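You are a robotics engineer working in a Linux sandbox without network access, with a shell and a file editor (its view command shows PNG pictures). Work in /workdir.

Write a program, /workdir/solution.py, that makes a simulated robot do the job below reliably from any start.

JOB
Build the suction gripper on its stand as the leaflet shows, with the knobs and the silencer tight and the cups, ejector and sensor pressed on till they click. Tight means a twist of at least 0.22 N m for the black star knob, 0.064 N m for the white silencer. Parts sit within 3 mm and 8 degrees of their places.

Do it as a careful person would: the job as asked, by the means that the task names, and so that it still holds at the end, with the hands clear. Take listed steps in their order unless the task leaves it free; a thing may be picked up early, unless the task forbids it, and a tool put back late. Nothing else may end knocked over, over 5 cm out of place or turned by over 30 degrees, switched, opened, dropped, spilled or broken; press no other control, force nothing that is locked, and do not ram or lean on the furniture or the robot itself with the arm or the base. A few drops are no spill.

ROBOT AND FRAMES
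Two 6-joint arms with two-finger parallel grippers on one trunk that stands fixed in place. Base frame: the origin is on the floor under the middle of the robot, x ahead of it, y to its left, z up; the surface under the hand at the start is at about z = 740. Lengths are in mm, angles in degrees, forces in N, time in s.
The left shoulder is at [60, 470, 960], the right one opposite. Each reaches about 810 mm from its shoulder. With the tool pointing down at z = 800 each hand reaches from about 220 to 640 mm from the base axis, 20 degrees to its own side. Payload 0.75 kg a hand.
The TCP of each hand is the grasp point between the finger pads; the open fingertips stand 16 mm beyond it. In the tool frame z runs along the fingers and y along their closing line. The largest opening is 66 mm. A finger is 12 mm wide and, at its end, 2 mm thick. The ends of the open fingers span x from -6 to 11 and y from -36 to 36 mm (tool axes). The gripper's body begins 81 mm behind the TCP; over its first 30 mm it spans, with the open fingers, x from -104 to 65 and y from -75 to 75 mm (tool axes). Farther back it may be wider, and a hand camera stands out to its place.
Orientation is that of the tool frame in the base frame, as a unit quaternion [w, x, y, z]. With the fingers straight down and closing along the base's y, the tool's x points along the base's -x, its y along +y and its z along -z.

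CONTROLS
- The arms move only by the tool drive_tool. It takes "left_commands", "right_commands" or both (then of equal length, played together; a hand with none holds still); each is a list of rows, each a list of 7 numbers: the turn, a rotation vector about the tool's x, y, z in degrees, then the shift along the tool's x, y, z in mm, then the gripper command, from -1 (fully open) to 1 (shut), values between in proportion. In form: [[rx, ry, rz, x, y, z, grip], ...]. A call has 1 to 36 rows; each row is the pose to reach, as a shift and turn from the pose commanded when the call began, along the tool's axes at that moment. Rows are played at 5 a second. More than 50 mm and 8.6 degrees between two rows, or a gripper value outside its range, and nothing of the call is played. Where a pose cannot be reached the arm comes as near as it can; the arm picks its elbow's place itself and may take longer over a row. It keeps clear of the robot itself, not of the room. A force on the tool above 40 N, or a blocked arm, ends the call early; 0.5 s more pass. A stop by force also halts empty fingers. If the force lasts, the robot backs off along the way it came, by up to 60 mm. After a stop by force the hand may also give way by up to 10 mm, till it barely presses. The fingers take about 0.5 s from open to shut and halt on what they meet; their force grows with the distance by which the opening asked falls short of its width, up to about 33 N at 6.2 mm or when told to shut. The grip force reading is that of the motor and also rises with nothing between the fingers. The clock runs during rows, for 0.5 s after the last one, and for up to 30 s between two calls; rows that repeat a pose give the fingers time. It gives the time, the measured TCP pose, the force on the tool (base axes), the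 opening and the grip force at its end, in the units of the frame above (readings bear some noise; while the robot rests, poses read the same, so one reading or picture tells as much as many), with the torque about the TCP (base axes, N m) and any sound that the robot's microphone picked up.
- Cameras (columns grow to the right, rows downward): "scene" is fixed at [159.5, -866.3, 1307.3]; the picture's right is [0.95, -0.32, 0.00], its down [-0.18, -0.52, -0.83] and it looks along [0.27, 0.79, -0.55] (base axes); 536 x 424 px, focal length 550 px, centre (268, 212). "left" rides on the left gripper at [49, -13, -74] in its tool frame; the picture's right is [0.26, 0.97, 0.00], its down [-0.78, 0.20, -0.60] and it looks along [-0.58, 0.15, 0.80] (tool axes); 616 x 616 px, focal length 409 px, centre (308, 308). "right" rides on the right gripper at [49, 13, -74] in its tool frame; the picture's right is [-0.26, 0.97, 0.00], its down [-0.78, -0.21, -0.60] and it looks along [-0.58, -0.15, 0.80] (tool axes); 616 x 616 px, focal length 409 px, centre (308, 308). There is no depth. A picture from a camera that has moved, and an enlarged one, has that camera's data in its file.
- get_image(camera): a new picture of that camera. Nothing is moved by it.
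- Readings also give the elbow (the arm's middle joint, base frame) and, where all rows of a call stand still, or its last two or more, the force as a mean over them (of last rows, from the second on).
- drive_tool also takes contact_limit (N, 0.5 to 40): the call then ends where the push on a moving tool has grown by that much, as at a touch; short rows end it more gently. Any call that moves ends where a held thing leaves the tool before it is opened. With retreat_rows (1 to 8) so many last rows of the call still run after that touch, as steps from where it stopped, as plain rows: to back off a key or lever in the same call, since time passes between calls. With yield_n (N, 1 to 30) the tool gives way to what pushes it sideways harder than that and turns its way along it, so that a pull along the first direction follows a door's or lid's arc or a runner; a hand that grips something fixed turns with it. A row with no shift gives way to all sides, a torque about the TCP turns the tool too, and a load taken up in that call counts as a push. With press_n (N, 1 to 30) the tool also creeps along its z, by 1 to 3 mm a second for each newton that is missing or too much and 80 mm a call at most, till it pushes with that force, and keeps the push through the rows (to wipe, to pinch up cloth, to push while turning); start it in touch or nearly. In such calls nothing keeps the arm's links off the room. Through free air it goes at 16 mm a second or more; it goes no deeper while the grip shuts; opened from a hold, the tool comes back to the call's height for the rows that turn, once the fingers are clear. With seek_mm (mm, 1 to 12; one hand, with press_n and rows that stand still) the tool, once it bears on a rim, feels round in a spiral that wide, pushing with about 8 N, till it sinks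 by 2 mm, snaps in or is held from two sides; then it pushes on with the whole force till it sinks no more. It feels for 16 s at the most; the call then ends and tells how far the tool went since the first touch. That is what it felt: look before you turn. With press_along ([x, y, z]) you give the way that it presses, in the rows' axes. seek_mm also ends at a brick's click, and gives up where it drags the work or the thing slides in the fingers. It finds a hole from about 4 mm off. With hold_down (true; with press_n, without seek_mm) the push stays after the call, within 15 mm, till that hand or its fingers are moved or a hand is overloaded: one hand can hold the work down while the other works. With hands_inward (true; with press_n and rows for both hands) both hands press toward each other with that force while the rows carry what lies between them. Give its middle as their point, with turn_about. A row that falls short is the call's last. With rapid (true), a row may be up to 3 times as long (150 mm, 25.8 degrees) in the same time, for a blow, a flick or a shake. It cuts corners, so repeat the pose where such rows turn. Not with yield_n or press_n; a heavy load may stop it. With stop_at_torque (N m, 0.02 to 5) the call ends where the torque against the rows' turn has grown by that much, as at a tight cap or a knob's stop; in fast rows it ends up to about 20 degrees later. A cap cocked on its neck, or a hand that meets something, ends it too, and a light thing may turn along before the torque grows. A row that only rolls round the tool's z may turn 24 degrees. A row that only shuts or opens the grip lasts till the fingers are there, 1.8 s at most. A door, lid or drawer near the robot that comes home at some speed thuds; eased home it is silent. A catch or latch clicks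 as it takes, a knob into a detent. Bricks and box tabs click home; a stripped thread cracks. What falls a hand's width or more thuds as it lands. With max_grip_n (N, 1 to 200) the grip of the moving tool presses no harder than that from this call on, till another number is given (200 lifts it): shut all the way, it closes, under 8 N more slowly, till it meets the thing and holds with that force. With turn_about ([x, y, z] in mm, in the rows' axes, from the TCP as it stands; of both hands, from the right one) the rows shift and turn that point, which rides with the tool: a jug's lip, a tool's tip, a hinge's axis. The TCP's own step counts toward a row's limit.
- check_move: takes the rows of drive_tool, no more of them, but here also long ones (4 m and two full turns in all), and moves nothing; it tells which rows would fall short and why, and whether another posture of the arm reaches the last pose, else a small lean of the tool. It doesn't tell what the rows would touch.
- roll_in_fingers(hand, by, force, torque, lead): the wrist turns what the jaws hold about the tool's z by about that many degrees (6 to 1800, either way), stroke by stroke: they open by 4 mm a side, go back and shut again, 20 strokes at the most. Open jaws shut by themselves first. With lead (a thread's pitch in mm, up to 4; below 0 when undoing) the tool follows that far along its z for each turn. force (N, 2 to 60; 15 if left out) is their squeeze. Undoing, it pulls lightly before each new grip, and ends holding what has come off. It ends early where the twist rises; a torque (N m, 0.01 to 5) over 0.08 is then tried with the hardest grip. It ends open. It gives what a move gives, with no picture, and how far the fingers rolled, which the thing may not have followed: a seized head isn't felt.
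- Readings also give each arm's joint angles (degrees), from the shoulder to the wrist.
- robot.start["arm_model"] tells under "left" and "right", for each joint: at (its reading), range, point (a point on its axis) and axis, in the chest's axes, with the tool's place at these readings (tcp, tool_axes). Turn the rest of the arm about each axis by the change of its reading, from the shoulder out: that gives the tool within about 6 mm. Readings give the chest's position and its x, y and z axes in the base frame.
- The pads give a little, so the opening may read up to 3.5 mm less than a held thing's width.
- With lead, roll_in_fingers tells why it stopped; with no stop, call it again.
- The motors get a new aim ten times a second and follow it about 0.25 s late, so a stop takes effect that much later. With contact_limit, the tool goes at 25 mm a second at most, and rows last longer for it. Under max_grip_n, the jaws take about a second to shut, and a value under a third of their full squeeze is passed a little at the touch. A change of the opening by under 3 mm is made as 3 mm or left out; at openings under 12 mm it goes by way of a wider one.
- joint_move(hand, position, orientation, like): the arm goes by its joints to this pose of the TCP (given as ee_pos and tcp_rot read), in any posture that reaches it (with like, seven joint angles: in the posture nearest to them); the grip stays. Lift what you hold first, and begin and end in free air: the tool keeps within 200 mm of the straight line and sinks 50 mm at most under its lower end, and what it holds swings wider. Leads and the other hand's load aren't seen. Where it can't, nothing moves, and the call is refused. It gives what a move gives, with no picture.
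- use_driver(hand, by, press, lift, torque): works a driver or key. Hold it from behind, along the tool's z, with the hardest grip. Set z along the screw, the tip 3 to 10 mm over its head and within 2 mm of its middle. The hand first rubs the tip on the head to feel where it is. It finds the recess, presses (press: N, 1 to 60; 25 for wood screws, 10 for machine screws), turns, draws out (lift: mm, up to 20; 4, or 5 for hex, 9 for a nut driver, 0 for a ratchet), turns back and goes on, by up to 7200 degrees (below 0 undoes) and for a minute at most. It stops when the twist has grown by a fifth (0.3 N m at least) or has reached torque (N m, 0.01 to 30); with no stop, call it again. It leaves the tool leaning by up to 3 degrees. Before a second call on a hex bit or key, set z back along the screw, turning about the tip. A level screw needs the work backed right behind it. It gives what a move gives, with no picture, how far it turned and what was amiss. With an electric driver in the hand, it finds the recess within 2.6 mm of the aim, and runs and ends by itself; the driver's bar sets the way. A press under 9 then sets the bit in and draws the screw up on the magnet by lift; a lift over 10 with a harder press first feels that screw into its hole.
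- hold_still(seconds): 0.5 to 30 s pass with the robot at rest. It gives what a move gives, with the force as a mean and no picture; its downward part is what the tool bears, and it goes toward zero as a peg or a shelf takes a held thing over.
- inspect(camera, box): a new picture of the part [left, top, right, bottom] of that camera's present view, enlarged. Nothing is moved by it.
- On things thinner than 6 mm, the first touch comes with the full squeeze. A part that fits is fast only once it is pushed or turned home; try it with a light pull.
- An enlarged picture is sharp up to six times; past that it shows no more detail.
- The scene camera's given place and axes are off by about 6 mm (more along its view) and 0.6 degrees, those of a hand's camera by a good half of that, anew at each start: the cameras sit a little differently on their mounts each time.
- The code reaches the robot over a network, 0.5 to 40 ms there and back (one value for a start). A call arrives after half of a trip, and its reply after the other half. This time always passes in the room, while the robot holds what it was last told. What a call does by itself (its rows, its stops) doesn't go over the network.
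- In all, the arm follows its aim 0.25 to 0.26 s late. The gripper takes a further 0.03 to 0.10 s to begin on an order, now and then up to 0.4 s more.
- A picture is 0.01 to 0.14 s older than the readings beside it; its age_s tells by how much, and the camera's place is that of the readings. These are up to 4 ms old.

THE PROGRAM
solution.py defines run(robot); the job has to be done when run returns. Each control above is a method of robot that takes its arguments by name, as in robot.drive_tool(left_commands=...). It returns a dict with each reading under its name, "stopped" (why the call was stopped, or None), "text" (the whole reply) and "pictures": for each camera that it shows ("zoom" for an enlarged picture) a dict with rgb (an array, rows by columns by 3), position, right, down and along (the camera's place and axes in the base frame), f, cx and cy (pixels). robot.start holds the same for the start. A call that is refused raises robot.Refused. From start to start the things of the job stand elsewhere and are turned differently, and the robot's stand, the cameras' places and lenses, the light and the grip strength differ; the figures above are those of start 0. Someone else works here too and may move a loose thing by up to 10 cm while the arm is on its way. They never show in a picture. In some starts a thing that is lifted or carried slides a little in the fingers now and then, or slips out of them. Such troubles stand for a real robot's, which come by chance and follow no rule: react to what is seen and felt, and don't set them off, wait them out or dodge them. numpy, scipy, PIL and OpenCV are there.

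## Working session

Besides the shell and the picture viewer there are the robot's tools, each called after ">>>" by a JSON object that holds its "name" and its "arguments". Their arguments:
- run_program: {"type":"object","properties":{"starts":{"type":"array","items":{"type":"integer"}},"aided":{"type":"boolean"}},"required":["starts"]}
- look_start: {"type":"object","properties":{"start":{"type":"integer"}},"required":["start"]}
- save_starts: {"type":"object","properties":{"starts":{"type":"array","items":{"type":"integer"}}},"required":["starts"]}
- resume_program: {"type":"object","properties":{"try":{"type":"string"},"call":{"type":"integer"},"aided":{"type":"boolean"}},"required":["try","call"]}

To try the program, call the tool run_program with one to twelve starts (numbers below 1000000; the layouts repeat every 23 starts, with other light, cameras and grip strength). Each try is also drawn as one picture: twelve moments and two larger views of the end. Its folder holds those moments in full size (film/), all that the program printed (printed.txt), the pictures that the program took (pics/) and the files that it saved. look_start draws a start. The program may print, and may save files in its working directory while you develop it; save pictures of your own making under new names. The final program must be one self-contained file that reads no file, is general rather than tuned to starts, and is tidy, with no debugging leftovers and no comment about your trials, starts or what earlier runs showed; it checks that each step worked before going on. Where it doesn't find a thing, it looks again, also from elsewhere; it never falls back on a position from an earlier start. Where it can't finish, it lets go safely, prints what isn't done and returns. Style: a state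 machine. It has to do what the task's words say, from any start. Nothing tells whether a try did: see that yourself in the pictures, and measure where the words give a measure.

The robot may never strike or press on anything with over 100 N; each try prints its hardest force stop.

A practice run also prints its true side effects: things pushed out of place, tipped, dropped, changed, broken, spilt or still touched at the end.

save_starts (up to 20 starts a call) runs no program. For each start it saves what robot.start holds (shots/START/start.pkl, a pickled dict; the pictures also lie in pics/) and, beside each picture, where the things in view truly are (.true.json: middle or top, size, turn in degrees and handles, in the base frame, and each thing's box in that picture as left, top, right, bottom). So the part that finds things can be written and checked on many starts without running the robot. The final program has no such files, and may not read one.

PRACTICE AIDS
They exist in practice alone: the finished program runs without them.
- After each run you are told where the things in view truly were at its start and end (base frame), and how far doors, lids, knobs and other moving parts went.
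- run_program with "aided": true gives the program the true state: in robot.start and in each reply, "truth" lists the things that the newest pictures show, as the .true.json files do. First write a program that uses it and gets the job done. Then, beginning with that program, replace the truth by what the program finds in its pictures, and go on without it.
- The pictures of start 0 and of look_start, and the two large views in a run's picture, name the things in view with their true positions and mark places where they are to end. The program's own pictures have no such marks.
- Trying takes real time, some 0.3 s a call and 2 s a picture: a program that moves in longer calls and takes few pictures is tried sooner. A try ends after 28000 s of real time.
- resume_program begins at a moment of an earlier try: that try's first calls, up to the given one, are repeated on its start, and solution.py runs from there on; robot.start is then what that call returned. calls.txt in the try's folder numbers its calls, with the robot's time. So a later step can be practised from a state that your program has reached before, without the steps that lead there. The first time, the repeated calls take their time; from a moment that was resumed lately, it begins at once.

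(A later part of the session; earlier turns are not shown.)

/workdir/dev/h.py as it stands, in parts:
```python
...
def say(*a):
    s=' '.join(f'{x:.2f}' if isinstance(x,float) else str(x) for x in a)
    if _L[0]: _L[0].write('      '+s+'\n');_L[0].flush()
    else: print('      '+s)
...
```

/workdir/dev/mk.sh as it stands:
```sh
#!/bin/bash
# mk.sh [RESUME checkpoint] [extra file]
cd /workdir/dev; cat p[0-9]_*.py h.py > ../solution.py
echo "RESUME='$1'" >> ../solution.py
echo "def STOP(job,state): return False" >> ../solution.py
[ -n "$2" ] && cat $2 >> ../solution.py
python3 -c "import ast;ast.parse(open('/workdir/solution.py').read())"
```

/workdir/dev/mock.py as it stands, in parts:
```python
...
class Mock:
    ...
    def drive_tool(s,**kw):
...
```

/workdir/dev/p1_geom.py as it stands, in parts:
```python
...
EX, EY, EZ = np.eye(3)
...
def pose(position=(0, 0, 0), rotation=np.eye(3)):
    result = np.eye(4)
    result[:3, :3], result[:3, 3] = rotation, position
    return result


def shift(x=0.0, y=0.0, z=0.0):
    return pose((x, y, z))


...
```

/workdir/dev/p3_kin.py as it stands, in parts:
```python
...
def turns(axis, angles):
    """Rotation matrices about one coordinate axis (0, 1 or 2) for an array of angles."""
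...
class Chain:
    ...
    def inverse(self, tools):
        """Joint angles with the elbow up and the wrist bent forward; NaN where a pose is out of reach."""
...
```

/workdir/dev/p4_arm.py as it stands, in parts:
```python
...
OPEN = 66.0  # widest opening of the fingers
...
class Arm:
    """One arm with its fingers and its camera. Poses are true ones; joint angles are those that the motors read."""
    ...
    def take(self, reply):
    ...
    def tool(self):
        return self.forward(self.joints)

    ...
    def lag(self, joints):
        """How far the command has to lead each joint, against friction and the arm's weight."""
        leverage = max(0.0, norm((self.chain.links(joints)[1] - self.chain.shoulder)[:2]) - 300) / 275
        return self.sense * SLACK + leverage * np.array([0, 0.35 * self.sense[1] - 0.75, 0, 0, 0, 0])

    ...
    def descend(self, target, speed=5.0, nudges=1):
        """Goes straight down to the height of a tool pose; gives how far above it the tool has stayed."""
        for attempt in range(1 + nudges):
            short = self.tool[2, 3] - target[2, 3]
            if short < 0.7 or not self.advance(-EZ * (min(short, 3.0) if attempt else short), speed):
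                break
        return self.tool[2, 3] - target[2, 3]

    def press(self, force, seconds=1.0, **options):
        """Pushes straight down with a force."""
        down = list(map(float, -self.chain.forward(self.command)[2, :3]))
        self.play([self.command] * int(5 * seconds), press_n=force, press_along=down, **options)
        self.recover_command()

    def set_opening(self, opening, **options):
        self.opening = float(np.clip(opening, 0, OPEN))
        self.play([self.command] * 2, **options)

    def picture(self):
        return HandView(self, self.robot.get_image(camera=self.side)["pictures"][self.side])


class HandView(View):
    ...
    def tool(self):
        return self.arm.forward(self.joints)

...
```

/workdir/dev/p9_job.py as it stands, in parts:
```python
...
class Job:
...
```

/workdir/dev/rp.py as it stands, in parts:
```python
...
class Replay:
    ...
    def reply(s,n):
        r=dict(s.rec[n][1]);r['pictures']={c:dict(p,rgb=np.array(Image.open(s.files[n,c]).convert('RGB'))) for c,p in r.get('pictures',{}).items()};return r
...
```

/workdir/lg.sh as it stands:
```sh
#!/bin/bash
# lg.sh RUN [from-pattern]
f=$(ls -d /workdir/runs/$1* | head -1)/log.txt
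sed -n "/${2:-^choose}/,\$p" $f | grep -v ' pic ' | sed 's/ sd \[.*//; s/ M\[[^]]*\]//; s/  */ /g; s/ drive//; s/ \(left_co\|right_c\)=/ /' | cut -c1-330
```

```bash
cd /workdir && ./lg.sh 022 | grep -v '^ [0-9]* [0-9]*s [lr] [0-9]* p\[.*g[0-9.]* $' ; ./lg.sh 022 'insert left star'
```

```text
choose @42
approach right cross arm @42
 part sup 0.98 n 161 err 0.29
 moved [-0. 0. 0. 0.2 -0. -0.3]
grasp right cross arm @45
 move right lean 0 w 26 40 pad [ 2.5 0. 11.5] cost 0.03 seated True at [ 443.6 -325. 768.1]
 part sup 0.97 n 347 err 0.24
 moved [0. 0.1 0. 0.2 0.2 1.6]
 pick miss [0.5 1. 0.3]
 closed 25.30 [0.4 0.9 0.2]
align right cross arm @52
 load sup 0.96 n 399 err 0.26
 in hand [-0.2 -0.3 0.1 0.2 0. 6.6]
 stand sup 0.86 n 228 err 0.40
 drift [ 0.1 -0. 0. -1.2 -0.2 0. ]
 hover miss [-0.1 -0.3 0.6]
insert right cross arm @56
 entry [ 0.6 0.4 18.3]
 insert miss [0.8 0.6 1.1]
fasten right cross arm @60
release right cross arm @60
choose right cross arm @62
approach left cross arm @62
 part sup 0.99 n 171 err 0.26
 moved [ 0. -0. 0. -0. 0.6 1.2]
grasp left cross arm @65
 move left lean 0 w 26 40 pad [ 2.5 0. 11.5] cost 0.07 seated True at [290.3 293.2 772.5]
 part sup 0.96 n 336 err 0.22
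 moved [ 0.2 0. 0. 1.1 -0.2 -1. ]
 pick miss [ 0.3 -0.4 0.6]
 closed 25.30 [ 0.5 -0.1 0.6]
align left cross arm @73
 load sup 0.99 n 405 err 0.27
 in hand [ 0.1 0.1 -0.1 -1. 0.6 1. ]
 stand sup 0.93 n 287 err 0.45
 drift [ 0. -0.2 0. 0.8 -0.4 0.2]
 hover miss [ 0.4 -0.5 0.1]
insert left cross arm @78
 entry [ 0.6 0.1 18.9]
 insert miss [ 0.9 -0. 1.4]
fasten left cross arm @82
release left cross arm @82
choose left cross arm @84
approach left star knob @84
 part sup 0.72 n 49 err 0.42
 moved [-0. -0. -0.9 1.6 -1.6 -1.1]
grasp left star knob @86
 move left lean 0 w 34 48 pad [0. 0. 6.5] cost 0.04 seated True at [452.7 181.1 752.2]
 part sup 0.86 n 86 err 0.29
 moved [ 0. -0. 0.1 0.5 0.2 0.9]
 pick miss [ 0.8 -0.9 0.3]
 closed 33.00 [ 1.3 -1.4 0.2]
align left star knob @93
 load sup 0.96 n 87 err 0.43
 in hand [-0.2 -0.3 -0.4 0.3 0.7 -0.1]
 stand sup 0.95 n 194 err 0.37
 drift [ 0.1 -0. 0.1 0.8 0.3 0.1]
 hover miss [-0.5 0.5 -1.6]
insert left star knob @97
 entry [ 0.7 -0.6 11.3]
fasten left star knob @99
 100 260s l 5 press_n=4 p[399.3, 84.6, 833.4] F[0.12, 0.16, 7.53] w33.0 g32.8 
 pressed [ 0.7 -0.8 8.5]
 101 327s roll_ l by=720 force=15 torque=0.3 lead=1.25 p[401.0, 85.3, 811.1] F[1.42, -1.7, 1.8] w65.6 g0.1 the twist at the wrist rose to the torque asked for fingers rolled: 140.0 | strokes: 4 | stopped: the twist at the wrist rose to the torque asked for
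 rolled [ 2.5 0. -13.8]
 103 388s roll_ l by=720 force=15 torque=0.3 lead=1.25 p[400.5, 79.2, 814.8] F[2.89, -4.45, 3.01] w65.3 g0.0 fingers rolled: 1.0 | strokes: 2
 rolled [ 2. -5.8 -10.2]
insert left star knob @97
 98 258s l 5 p[399.3, 84.8, 836.2] F[1.63, -1.71, 3.3] w33.0 g33.4 
 entry [ 0.7 -0.6 11.3]
fasten left star knob @99
 100 260s l 5 press_n=4 p[399.3, 84.6, 833.4] F[0.12, 0.16, 7.53] w33.0 g32.8 
 pressed [ 0.7 -0.8 8.5]
 101 327s roll_ l by=720 force=15 torque=0.3 lead=1.25 p[401.0, 85.3, 811.1] F[1.42, -1.7, 1.8] w65.6 g0.1 the twist at the wrist rose to the torque asked for fingers rolled: 140.0 | strokes: 4 | stopped: the twist at the wrist rose to the torque asked for
 rolled [ 2.5 0. -13.8]
 103 388s roll_ l by=720 force=15 torque=0.3 lead=1.25 p[400.5, 79.2, 814.8] F[2.89, -4.45, 3.01] w65.3 g0.0 fingers rolled: 1.0 | strokes: 2
 rolled [ 2. -5.8 -10.2]
```

```bash
cd /workdir/dev && python3 - <<'E'
p='p4_arm.py';s=open(p).read()
s=s.replace('''    def set_opening(''','''    def roll(self, angle, speed=20.0, rest=2, **options):
        """Turns the hand about its fingers' axis alone; speed is in degrees a row."""
        count = int(abs(angle) / speed) + 1
        rows = [[0, 0, float(angle) * min(1, row / count), 0, 0, 0, 1 - 2 * self.opening / OPEN] for row in range(1, count + rest + 1)]
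        self.take(self.robot.drive_tool(**{self.side + "_commands": rows}, **options))
        self.command = self.command + np.eye(6)[5] * self.chain.signs[5] * angle
        if self.reply["stopped"]:
            self.command, self.sense = self.joints, np.zeros(6)
        return not self.reply["stopped"]

    def set_opening(''')
open(p,'w').write(s)
E
cat > x3.py <<'E'
def tr(arm,name='knob'):
    arm.picture();say('truth',[(t['centre'],t['yaw'],t['tilt']) for t in _LAST['r']['truth'] if name in t['name'] and t['centre'][2]>780],arm.joints)
def fasten(self):
    arm=self.move.arm;sg=arm.chain.signs[5];say('sign',sg,arm.chain.wrist)
    arm.press(4,1.0);tr(arm)
    for k in range(5):
        ok=arm.roll(160-sg*arm.joints[5],15,press_n=3,stop_at_torque=0.3);say('rolled',(arm.tool-self.target)[:3,3]);tr(arm)
        if not ok: break
        arm.set_opening(46);arm.roll(-320,24,4);arm.set_opening(0);say('back',(arm.tool-self.target)[:3,3]);tr(arm)
    return 'stop'
Job.fasten=fasten
E
./mk.sh /workdir/runs/022_start0/ck_99_fasten.pkl x3.py; tail -8 ../runs/022_start0/calls.txt
```

```text
97 257.0 s drive_tool
98 258.5 s drive_tool
99 258.5 s get_image
100 260.1 s drive_tool
101 327.0 s roll_in_fingers
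102 327.0 s get_image
103 388.4 s roll_in_fingers
104 388.4 s get_image
```

>>> {"name": "resume_program", "arguments": {"try": "022_start0", "call": 99, "aided": true}}

```text
start 0: the program ran to its end; ended at 305 s after 28 calls; force stops 0; side effects: sg arm0 is still touched; picture: runs/023_start0/film.png
truly, at the start (base frame, mm): green spring middle [282.0, 51.0, 751.0], turned 8.0 degrees; red cross arm middle [293.0, 291.0, 769.0], turned 178.0 degrees; red cross arm middle [439.0, -327.0, 769.0], turned 88.0 degrees; green spring middle [383.0, 207.0, 751.0], turned 109.0 degrees; green spring middle [352.0, -380.0, 751.0], turned -180.0 degrees; brass collar middle [672.0, 312.0, 746.0], turned -124.0 degrees; brass collar middle [404.0, 397.0, 746.0], turned -12.0 degrees; brass collar middle [458.0, -387.0, 746.0], turned -145.0 degrees; green spring middle [515.0, -47.0, 751.0], turned -8.0 degrees; brass collar middle [618.0, -192.0, 746.0], turned 17.0 degrees; blue suction cup middle [454.0, 236.0, 754.0], turned -178.0 degrees; blue suction cup middle [556.0, 267.0, 754.0], turned 123.0 degrees; black star knob middle [454.0, 178.0, 753.0], turned 115.0 degrees; blue suction cup middle [335.0, -439.0, 754.0], turned 33.0 degrees; blue suction cup middle [280.0, -285.0, 754.0], turned 65.0 degrees; grey vacuum ejector middle [536.0, 193.0, 751.0], turned -45.0 degrees
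truly, at the end (base frame, mm): green spring middle [282.0, 51.0, 751.0], turned 8.0 degrees; red cross arm middle [398.0, 90.0, 819.0], turned -88.0 degrees; red cross arm middle [402.0, -129.0, 819.0], turned 91.0 degrees; green spring middle [383.0, 207.0, 751.0], turned 109.0 degrees; green spring middle [352.0, -380.0, 751.0], turned -180.0 degrees; brass collar middle [672.0, 312.0, 746.0], turned -124.0 degrees; brass collar middle [458.0, -387.0, 746.0], turned -145.0 degrees; green spring middle [515.0, -47.0, 751.0], turned -8.0 degrees; brass collar middle [618.0, -192.0, 746.0], turned 17.0 degrees; black star knob middle [399.0, 90.0, 819.0], turned 126.0 degrees; blue suction cup middle [335.0, -439.0, 754.0], turned 33.0 degrees; blue suction cup middle [280.0, -285.0, 754.0], turned 65.0 degrees; grey vacuum ejector middle [536.0, 193.0, 751.0], turned -45.0 degrees; black star knob middle [544.0, 25.0, 753.0], turned 152.0 degrees; white silencer middle [673.0, -275.0, 749.0], turned -42.0 degrees; part sensor middle [536.0, -208.0, 749.0], turned 41.0 degrees
stop 127 2 cpu 1
```

```bash
cd /workdir && grep -v ' pic ' runs/023_start0/log.txt | sed 's/  */ /g' | cut -c1-300
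```

```text
fasten left star knob @99
 sign -1.00 [ -0.1 0. -199.7]
 100 260s drive l left_co=5 press_n=4 p[399.7, 85.3, 831.6] F[0.0, 0.05, 7.01] M[0.33, -0.21, -0.03] w33.0 g33.1 
 truth [([400.0, 90.0, 823.0], 149.0, 1)] [ 49.3 38.9 75.7 -2.2 63.8 -12.3]
 102 263s drive l left_co=12 press_n=3 stop_at=0.3 p[399.2, 85.6, 830.7] F[3.05, -3.77, 8.86] M[0.3, -0.08, 0.2] w33.0 g32.7 
 rolled [0.6 0.2 5.8]
 truth [([400.0, 90.0, 822.0], 2.0, 0)] [ 49.3 39. 75.7 -2.2 63.8 -159.3]
 104 264s drive l left_co=2 p[398.9, 85.3, 830.0] F[1.34, -1.73, 3.56] M[0.09, 0.04, 0.1] w46.0 g0.0 
 105 268s drive l left_co=18 p[396.4, 86.4, 826.7] F[-1.97, 2.06, 1.51] M[-0.03, 0.06, -0.04] w46.0 g0.1 
 106 270s drive l left_co=2 p[397.8, 87.1, 826.7] F[-1.0, 2.06, 1.98] M[0.03, 0.07, -0.09] w32.3 g32.9 
 back [-0.8 1.7 1.9]
 truth [([399.0, 90.0, 822.0], 3.0, 0)] [ 49.3 39.3 76. -2. 63.7 160.1]
 108 276s drive l left_co=24 press_n=3 stop_at=0.3 p[396.6, 86.3, 825.4] F[-0.26, -0.54, 7.01] M[0.43, 0.14, 0.18] w32.3 g33.4 
 rolled [-2. 0.9 0.6]
 truth [([399.0, 90.0, 821.0], 44.0, 0)] [ 49.5 39.4 76.1 -2.1 63.5 -159.4]
 110 277s drive l left_co=2 p[397.1, 84.8, 825.0] F[0.4, -1.17, 3.0] M[-0.05, -0.09, 0.0] w46.2 g0.1 
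 111 281s drive l left_co=18 p[396.9, 85.0, 822.6] F[0.98, -1.4, 1.88] M[0.11, -0.01, -0.08] w46.2 g0.1 
 112 282s drive l left_co=2 p[397.6, 86.4, 822.6] F[-1.2, 1.67, 0.79] M[-0.06, -0.16, -0.14] w30.8 g33.0 
 back [-0.9 1. -2.2]
 truth [([399.0, 90.0, 821.0], 44.0, 0)] [ 49.3 39.5 76.4 -1.9 62.8 159.8]
 114 287s drive l left_co=24 press_n=3 stop_at=0.3 p[397.9, 85.9, 821.0] F[2.98, -3.85, 5.88] M[0.43, -0.12, 0.14] w30.6 g33.4 
 rolled [-0.6 0.5 -3.9]
 truth [([399.0, 90.0, 820.0], 85.0, 0)] [ 49.4 39.9 76.1 -2.3 62.8 -159.3]
 116 289s drive l left_co=2 p[397.6, 85.7, 820.1] F[0.37, -0.47, 3.13] M[-0.03, -0.06, -0.01] w45.5 g0.0 
 117 293s drive l left_co=18 p[396.4, 85.4, 818.1] F[1.21, -1.8, 1.37] M[0.02, 0.1, -0.11] w45.5 g0.3 
 118 294s drive l left_co=2 p[398.0, 85.9, 818.1] F[-0.14, 0.08, 1.25] M[-0.05, -0.18, 0.01] w30.1 g33.1 
 back [-0.5 0.5 -6.8]
 truth [([399.0, 90.0, 820.0], 85.0, 0)] [ 49.3 40. 76.5 -2. 62.1 160.2]
 120 300s drive l left_co=24 press_n=3 stop_at=0.3 p[398.0, 85.8, 816.6] F[0.26, -0.94, 6.27] M[0.2, -0.05, 0.14] w29.9 g32.5 
 rolled [-0.5 0.4 -8.3]
 truth [([399.0, 90.0, 819.0], 126.0, 0)] [ 49.4 40.1 76.7 -2.2 61.8 -159.4]
 122 301s drive l left_co=2 p[397.8, 85.9, 815.2] F[-0.52, 0.44, 3.6] M[0.12, -0.02, 0.06] w46.0 g0.1 
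 123 303s drive l left_co=18 p[393.4, 82.9, 812.7] F[6.0, -3.7, 1.6] M[0.15, 0.09, -1.06] w53.2 g23.9 stopped in row 7 (left hand): the arm was blocked; the commanded pose is now the measured one 
 124 304s drive l left_co=2 p[393.0, 82.9, 812.6] F[0.94, 0.19, 0.34] M[-0.06, -0.03, -1.16] w51.9 g29.6 
 back [ -5.4 -2.3 -12.4]
 truth [([399.0, 91.0, 819.0], 126.0, 0)] [ 50.6 40.6 76.7 -3.8 61.8 -78.9]
 126 305s drive l left_co=8 press_n=3 stop_at=0.3 p[393.1, 83.1, 812.6] F[1.2, 2.5, -0.5] M[-0.07, 0.09, -1.99] w38.1 g33.5 stopped in row 3 (left hand): the held thing left the tool; the commanded pose is now the measured one 
 rolled [ -5.3 -2. -12.4]
 truth [([399.0, 90.0, 819.0], 126.0, 0)] [ 50.7 40.6 76.6 -4.3 61.9 -93.7]
```

```bash
cd /workdir/dev
cat > x3.py <<'E'
def tr(arm,name='knob'):
    arm.picture();say('truth',[(t['centre'],t['yaw'],t['tilt']) for t in _LAST['r']['truth'] if name in t['name'] and t['centre'][2]>780],arm.joints[5])
def hold(arm,target):
    goal=arm.chain.inverse(target)-arm.offsets;d=np.clip(goal-arm.joints,-1.5,1.5);d[5]=0
    base=arm.command-arm.lag(arm.joints);arm.sense=np.zeros(6);arm.command=base+arm.lag(arm.joints)
    return d
def fasten(self):
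    arm=self.move.arm;sg=arm.chain.signs[5];level=10.
    arm.descend(shift(z=level-3)@self.target,3.0,0);tr(arm)
    for k in range(12):
        a=165-sg*arm.joints[5]
        ok=arm.roll(a,20,stop_at_torque=0.25,max_grip_n=12);level=max(0,level-a/360*1.25);say('rolled',level,(arm.tool-self.target)[:3,3])
        if not ok or k>7: tr(arm)
        if not ok: break
        T=pose(self.target[:3,3]+level*EZ,arm.tool[:3,:3]);d=hold(arm,T);arm.command=arm.command+0.7*d
        arm.set_opening(46);arm.roll(-330,24,4);arm.set_opening(0,max_grip_n=12)
    for g in (6,12,20,33):
        arm.set_opening(46);arm.roll(-100-sg*arm.joints[5],24,4);arm.set_opening(0,max_grip_n=g)
        for i in range(4): arm.roll(4,2,0)
        tr(arm)
    return 'stop'
Job.fasten=fasten
E
./mk.sh /workdir/runs/022_start0/ck_99_fasten.pkl x3.py
```

```text
(no output)
```

>>> {"name": "resume_program", "arguments": {"try": "022_start0", "call": 99, "aided": true}}

```text
start 0: the program ran to its end; ended at 383 s after 64 calls; force stops 0; side effects: sg knob0 is still touched; picture: runs/024_start0/film.png
truly, at the start (base frame, mm): green spring middle [282.0, 51.0, 751.0], turned 8.0 degrees; red cross arm middle [293.0, 291.0, 769.0], turned 178.0 degrees; red cross arm middle [439.0, -327.0, 769.0], turned 88.0 degrees; green spring middle [383.0, 207.0, 751.0], turned 109.0 degrees; green spring middle [352.0, -380.0, 751.0], turned -180.0 degrees; brass collar middle [672.0, 312.0, 746.0], turned -124.0 degrees; brass collar middle [404.0, 397.0, 746.0], turned -12.0 degrees; brass collar middle [458.0, -387.0, 746.0], turned -145.0 degrees; green spring middle [515.0, -47.0, 751.0], turned -8.0 degrees; brass collar middle [618.0, -192.0, 746.0], turned 17.0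 degrees; blue suction cup middle [454.0, 236.0, 754.0], turned -178.0 degrees; blue suction cup middle [556.0, 267.0, 754.0], turned 123.0 degrees; black star knob middle [454.0, 178.0, 753.0], turned 115.0 degrees; blue suction cup middle [335.0, -439.0, 754.0], turned 33.0 degrees; blue suction cup middle [280.0, -285.0, 754.0], turned 65.0 degrees; grey vacuum ejector middle [536.0, 193.0, 751.0], turned -45.0 degrees
truly, at the end (base frame, mm): green spring middle [282.0, 51.0, 751.0], turned 8.0 degrees; red cross arm middle [401.0, 89.0, 819.0], turned -91.0 degrees; red cross arm middle [398.0, -131.0, 819.0], turned 90.0 degrees; green spring middle [383.0, 207.0, 751.0], turned 109.0 degrees; green spring middle [352.0, -380.0, 751.0], turned -180.0 degrees; brass collar middle [672.0, 312.0, 746.0], turned -124.0 degrees; brass collar middle [404.0, 397.0, 746.0], turned -12.0 degrees; brass collar middle [458.0, -387.0, 746.0], turned -145.0 degrees; green spring middle [515.0, -47.0, 751.0], turned -8.0 degrees; brass collar middle [618.0, -192.0, 746.0], turned 17.0 degrees; blue suction cup middle [454.0, 236.0, 754.0], turned -178.0 degrees; blue suction cup middle [556.0, 267.0, 754.0], turned 123.0 degrees; black star knob middle [401.0, 89.0, 815.0], turned 117.0 degrees; blue suction cup middle [335.0, -439.0, 754.0], turned 33.0 degrees; blue suction cup middle [280.0, -285.0, 754.0], turned 65.0 degrees; grey vacuum ejector middle [536.0, 193.0, 751.0], turned -45.0 degrees
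stop 163 2 cpu 1
```

```bash
cd /workdir && grep -v ' pic \|left_co=18 \|left_co=2 p' runs/024_start0/log.txt | sed 's/  */ /g; s/drive l left_co//; s/ p\[[^]]*\]//; s/M\[[^,]*,[^,]*,/Mz[/' | cut -c1-250
```

```text
fasten left star knob @99
 100 260s =4 F[1.06, -1.41, 4.92] Mz[ -0.03] w33.0 g32.9 
 truth [([400.0, 90.0, 823.0], 149.0, 1)] -12.34
 102 262s =10 stop_at=0.25 max_gri=12 F[1.54, -2.04, 5.04] Mz[ 0.17] w33.2 g14.3 
 rolled 9.47 [-0.1 0.2 5.8]
 105 269s =2 max_gri=12 F[2.26, -2.11, 2.61] Mz[ 0.0] w33.2 g9.7 
 106 274s =19 stop_at=0.25 max_gri=12 F[-0.76, 0.62, 1.31] Mz[ 0.19] w33.2 g9.8 
 rolled 8.32 [-1.1 1.2 1.8]
 109 281s =2 max_gri=12 F[-0.66, 1.15, 0.56] Mz[ -0.04] w33.2 g9.6 
 110 286s =19 stop_at=0.25 max_gri=12 F[1.78, -2.12, 1.5] Mz[ 0.19] w33.2 g10.0 
 rolled 7.18 [-1.2 1.3 0.7]
 113 293s =2 max_gri=12 F[-0.82, 1.32, 0.38] Mz[ -0.07] w33.2 g9.8 
 114 299s =19 stop_at=0.25 max_gri=12 F[1.64, -2.01, 0.17] Mz[ 0.12] w33.0 g10.1 
 rolled 6.03 [-1.3 1.3 -0.6]
 117 306s =2 max_gri=12 F[-0.71, 1.38, 0.46] Mz[ 0.0] w33.0 g10.0 
 118 312s =19 stop_at=0.25 max_gri=12 F[0.05, -0.11, -0.37] Mz[ 0.14] w32.6 g10.1 
 rolled 4.89 [-0.8 0.8 -0.6]
 121 319s =2 max_gri=12 F[2.23, -1.79, -0.26] Mz[ 0.01] w32.6 g10.0 
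 122 324s =19 stop_at=0.25 max_gri=12 F[2.15, -1.78, -0.16] Mz[ 0.15] w32.6 g10.0 
 rolled 3.74 [-1.6 1.3 -1.4]
 125 331s =2 max_gri=12 F[0.55, -0.26, 0.07] Mz[ -0.07] w32.8 g10.0 
 126 337s =19 stop_at=0.25 max_gri=12 F[-1.3, 2.05, -0.27] Mz[ 0.17] w32.8 g9.2 
 rolled 2.60 [-1.8 1.6 -1.6]
 129 344s =2 max_gri=12 F[1.13, -0.74, 0.35] Mz[ -0.03] w32.8 g9.9 
 130 347s =19 stop_at=0.25 max_gri=12 F[-0.7, 1.0, 0.5] Mz[ -0.25] w33.0 g10.9 stopped in row 7 (left hand): the torque grew by the amount asked; the commanded pose is now the measured one 
 rolled 1.45 [9.8 5.5 0.2]
 truth [([399.0, 91.0, 815.0], 131.0, 0)] 70.06
 133 350s =6 F[2.96, -2.83, 0.18] Mz[ -0.1] w46.0 g0.0 
 134 352s =2 max_gri=6 F[-0.07, 0.98, 0.63] Mz[ -0.05] w32.8 g6.3 
 135 353s =3 F[0.0, -0.1, 1.0] Mz[ 0.25] w33.0 g6.7 
 136 354s =3 F[0.9, -1.7, 0.4] Mz[ 0.23] w33.2 g7.7 
 137 355s =3 F[0.1, -0.3, 0.7] Mz[ 0.32] w33.4 g8.4 
 138 356s =3 F[-2.9, 3.7, -0.1] Mz[ 0.17] w33.0 g6.8 
 truth [([400.0, 90.0, 815.0], 131.0, 0)] 84.43
 141 359s =5 F[0.54, 0.24, 0.59] Mz[ -0.12] w46.0 g0.0 
 142 361s =2 max_gri=12 F[-0.03, 0.73, 1.0] Mz[ -0.1] w32.6 g9.8 
 143 362s =3 F[-5.0, 3.2, -0.4] Mz[ 0.33] w32.6 g8.8 
 144 363s =3 F[-0.9, 2.2, -0.5] Mz[ 0.33] w32.8 g10.8 
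 145 364s =3 F[5.0, -3.6, 0.4] Mz[ 0.11] w32.1 g9.8 
 146 366s =3 F[-3.9, 5.7, -0.4] Mz[ 0.11] w31.7 g9.7 
 truth [([399.0, 90.0, 815.0], 130.0, 0)] 84.17
 149 369s =5 F[0.45, 0.3, -0.3] Mz[ -0.12] w45.5 g0.1 
 150 370s =2 max_gri=20 F[0.32, 0.42, 0.83] Mz[ -0.11] w32.3 g19.7 
 151 371s =3 F[1.0, -3.2, 0.1] Mz[ 0.48] w32.3 g20.1 
 152 372s =3 F[0.7, -1.1, 0.1] Mz[ 0.5] w32.1 g18.7 
 153 374s =3 F[2.6, -1.5, 0.1] Mz[ 0.26] w32.1 g18.6 
 154 375s =3 F[4.0, -3.4, 0.9] Mz[ 0.24] w31.5 g19.0 
 truth [([399.0, 90.0, 815.0], 127.0, 0)] 84.43
 157 378s =5 F[3.62, -3.55, 0.01] Mz[ -0.1] w46.4 g0.1 
 158 379s =2 max_gri=33 F[-0.54, 1.73, 0.55] Mz[ -0.04] w32.1 g32.9 
 159 380s =3 F[-2.0, 1.7, -0.3] Mz[ 0.72] w32.1 g33.5 
 160 381s =3 F[-0.1, -1.4, 0.8] Mz[ 0.81] w32.1 g32.8 
 161 382s =3 F[-3.0, 2.9, -1.5] Mz[ 0.78] w32.1 g33.0 
 162 383s =3 F[2.5, -2.9, 0.0] Mz[ 0.88] w32.1 g33.3 
 truth [([401.0, 89.0, 815.0], 117.0, 0)] 85.71
```

```bash
cd /workdir; ls dev; wc -l dev/p*.py dev/h.py; ls runs | tail -5
```

```text
P5.pkl
P6.pkl
ana0.py
ana1.py
ana10.py
ana2.py
ana3.py
ana4.py
ana5.py
ana6.py
ana7.py
ana8.py
ana9.py
base0.py
cal.pkl
dv.py
e1.py
e2.py
e3.py
e4.py
e5.py
e6.py
e7.py
e8.py
e9.py
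h.py
ld.py
mk.sh
mock.py
obs10.pkl
old_kin.py
p1_geom.py
p2_vision.py
p3_kin.py
p4_arm.py
p5_world.py
p6_find.py
p7_travel.py
p8_plan.py
p9_job.py
rp.py
runs
shots
standfits.pkl
t1.py
t10.py
t11.py
t12.py
t13.py
t14.py
t15.py
t16.py
t17.py
t18.py
t19.py
t2.py
t20.py
t21.py
t22.py
t23.py
t24.py
t25.py
t26.py
t27.py
t28.py
t29.py
t3.py
t30.py
t4.py
t5.py
t6.py
t7.py
t8.py
t9.py
vn.py
x1.py
x2.py
x3.py
  240 dev/p1_geom.py
  209 dev/p2_vision.py
   66 dev/p3_kin.py
  201 dev/p4_arm.py
  197 dev/p5_world.py
  176 dev/p6_find.py
   51 dev/p7_travel.py
  189 dev/p8_plan.py
  252 dev/p9_job.py
   60 dev/h.py
 1641 total
020_start0
021_start0
022_start0
023_start0
024_start0
```

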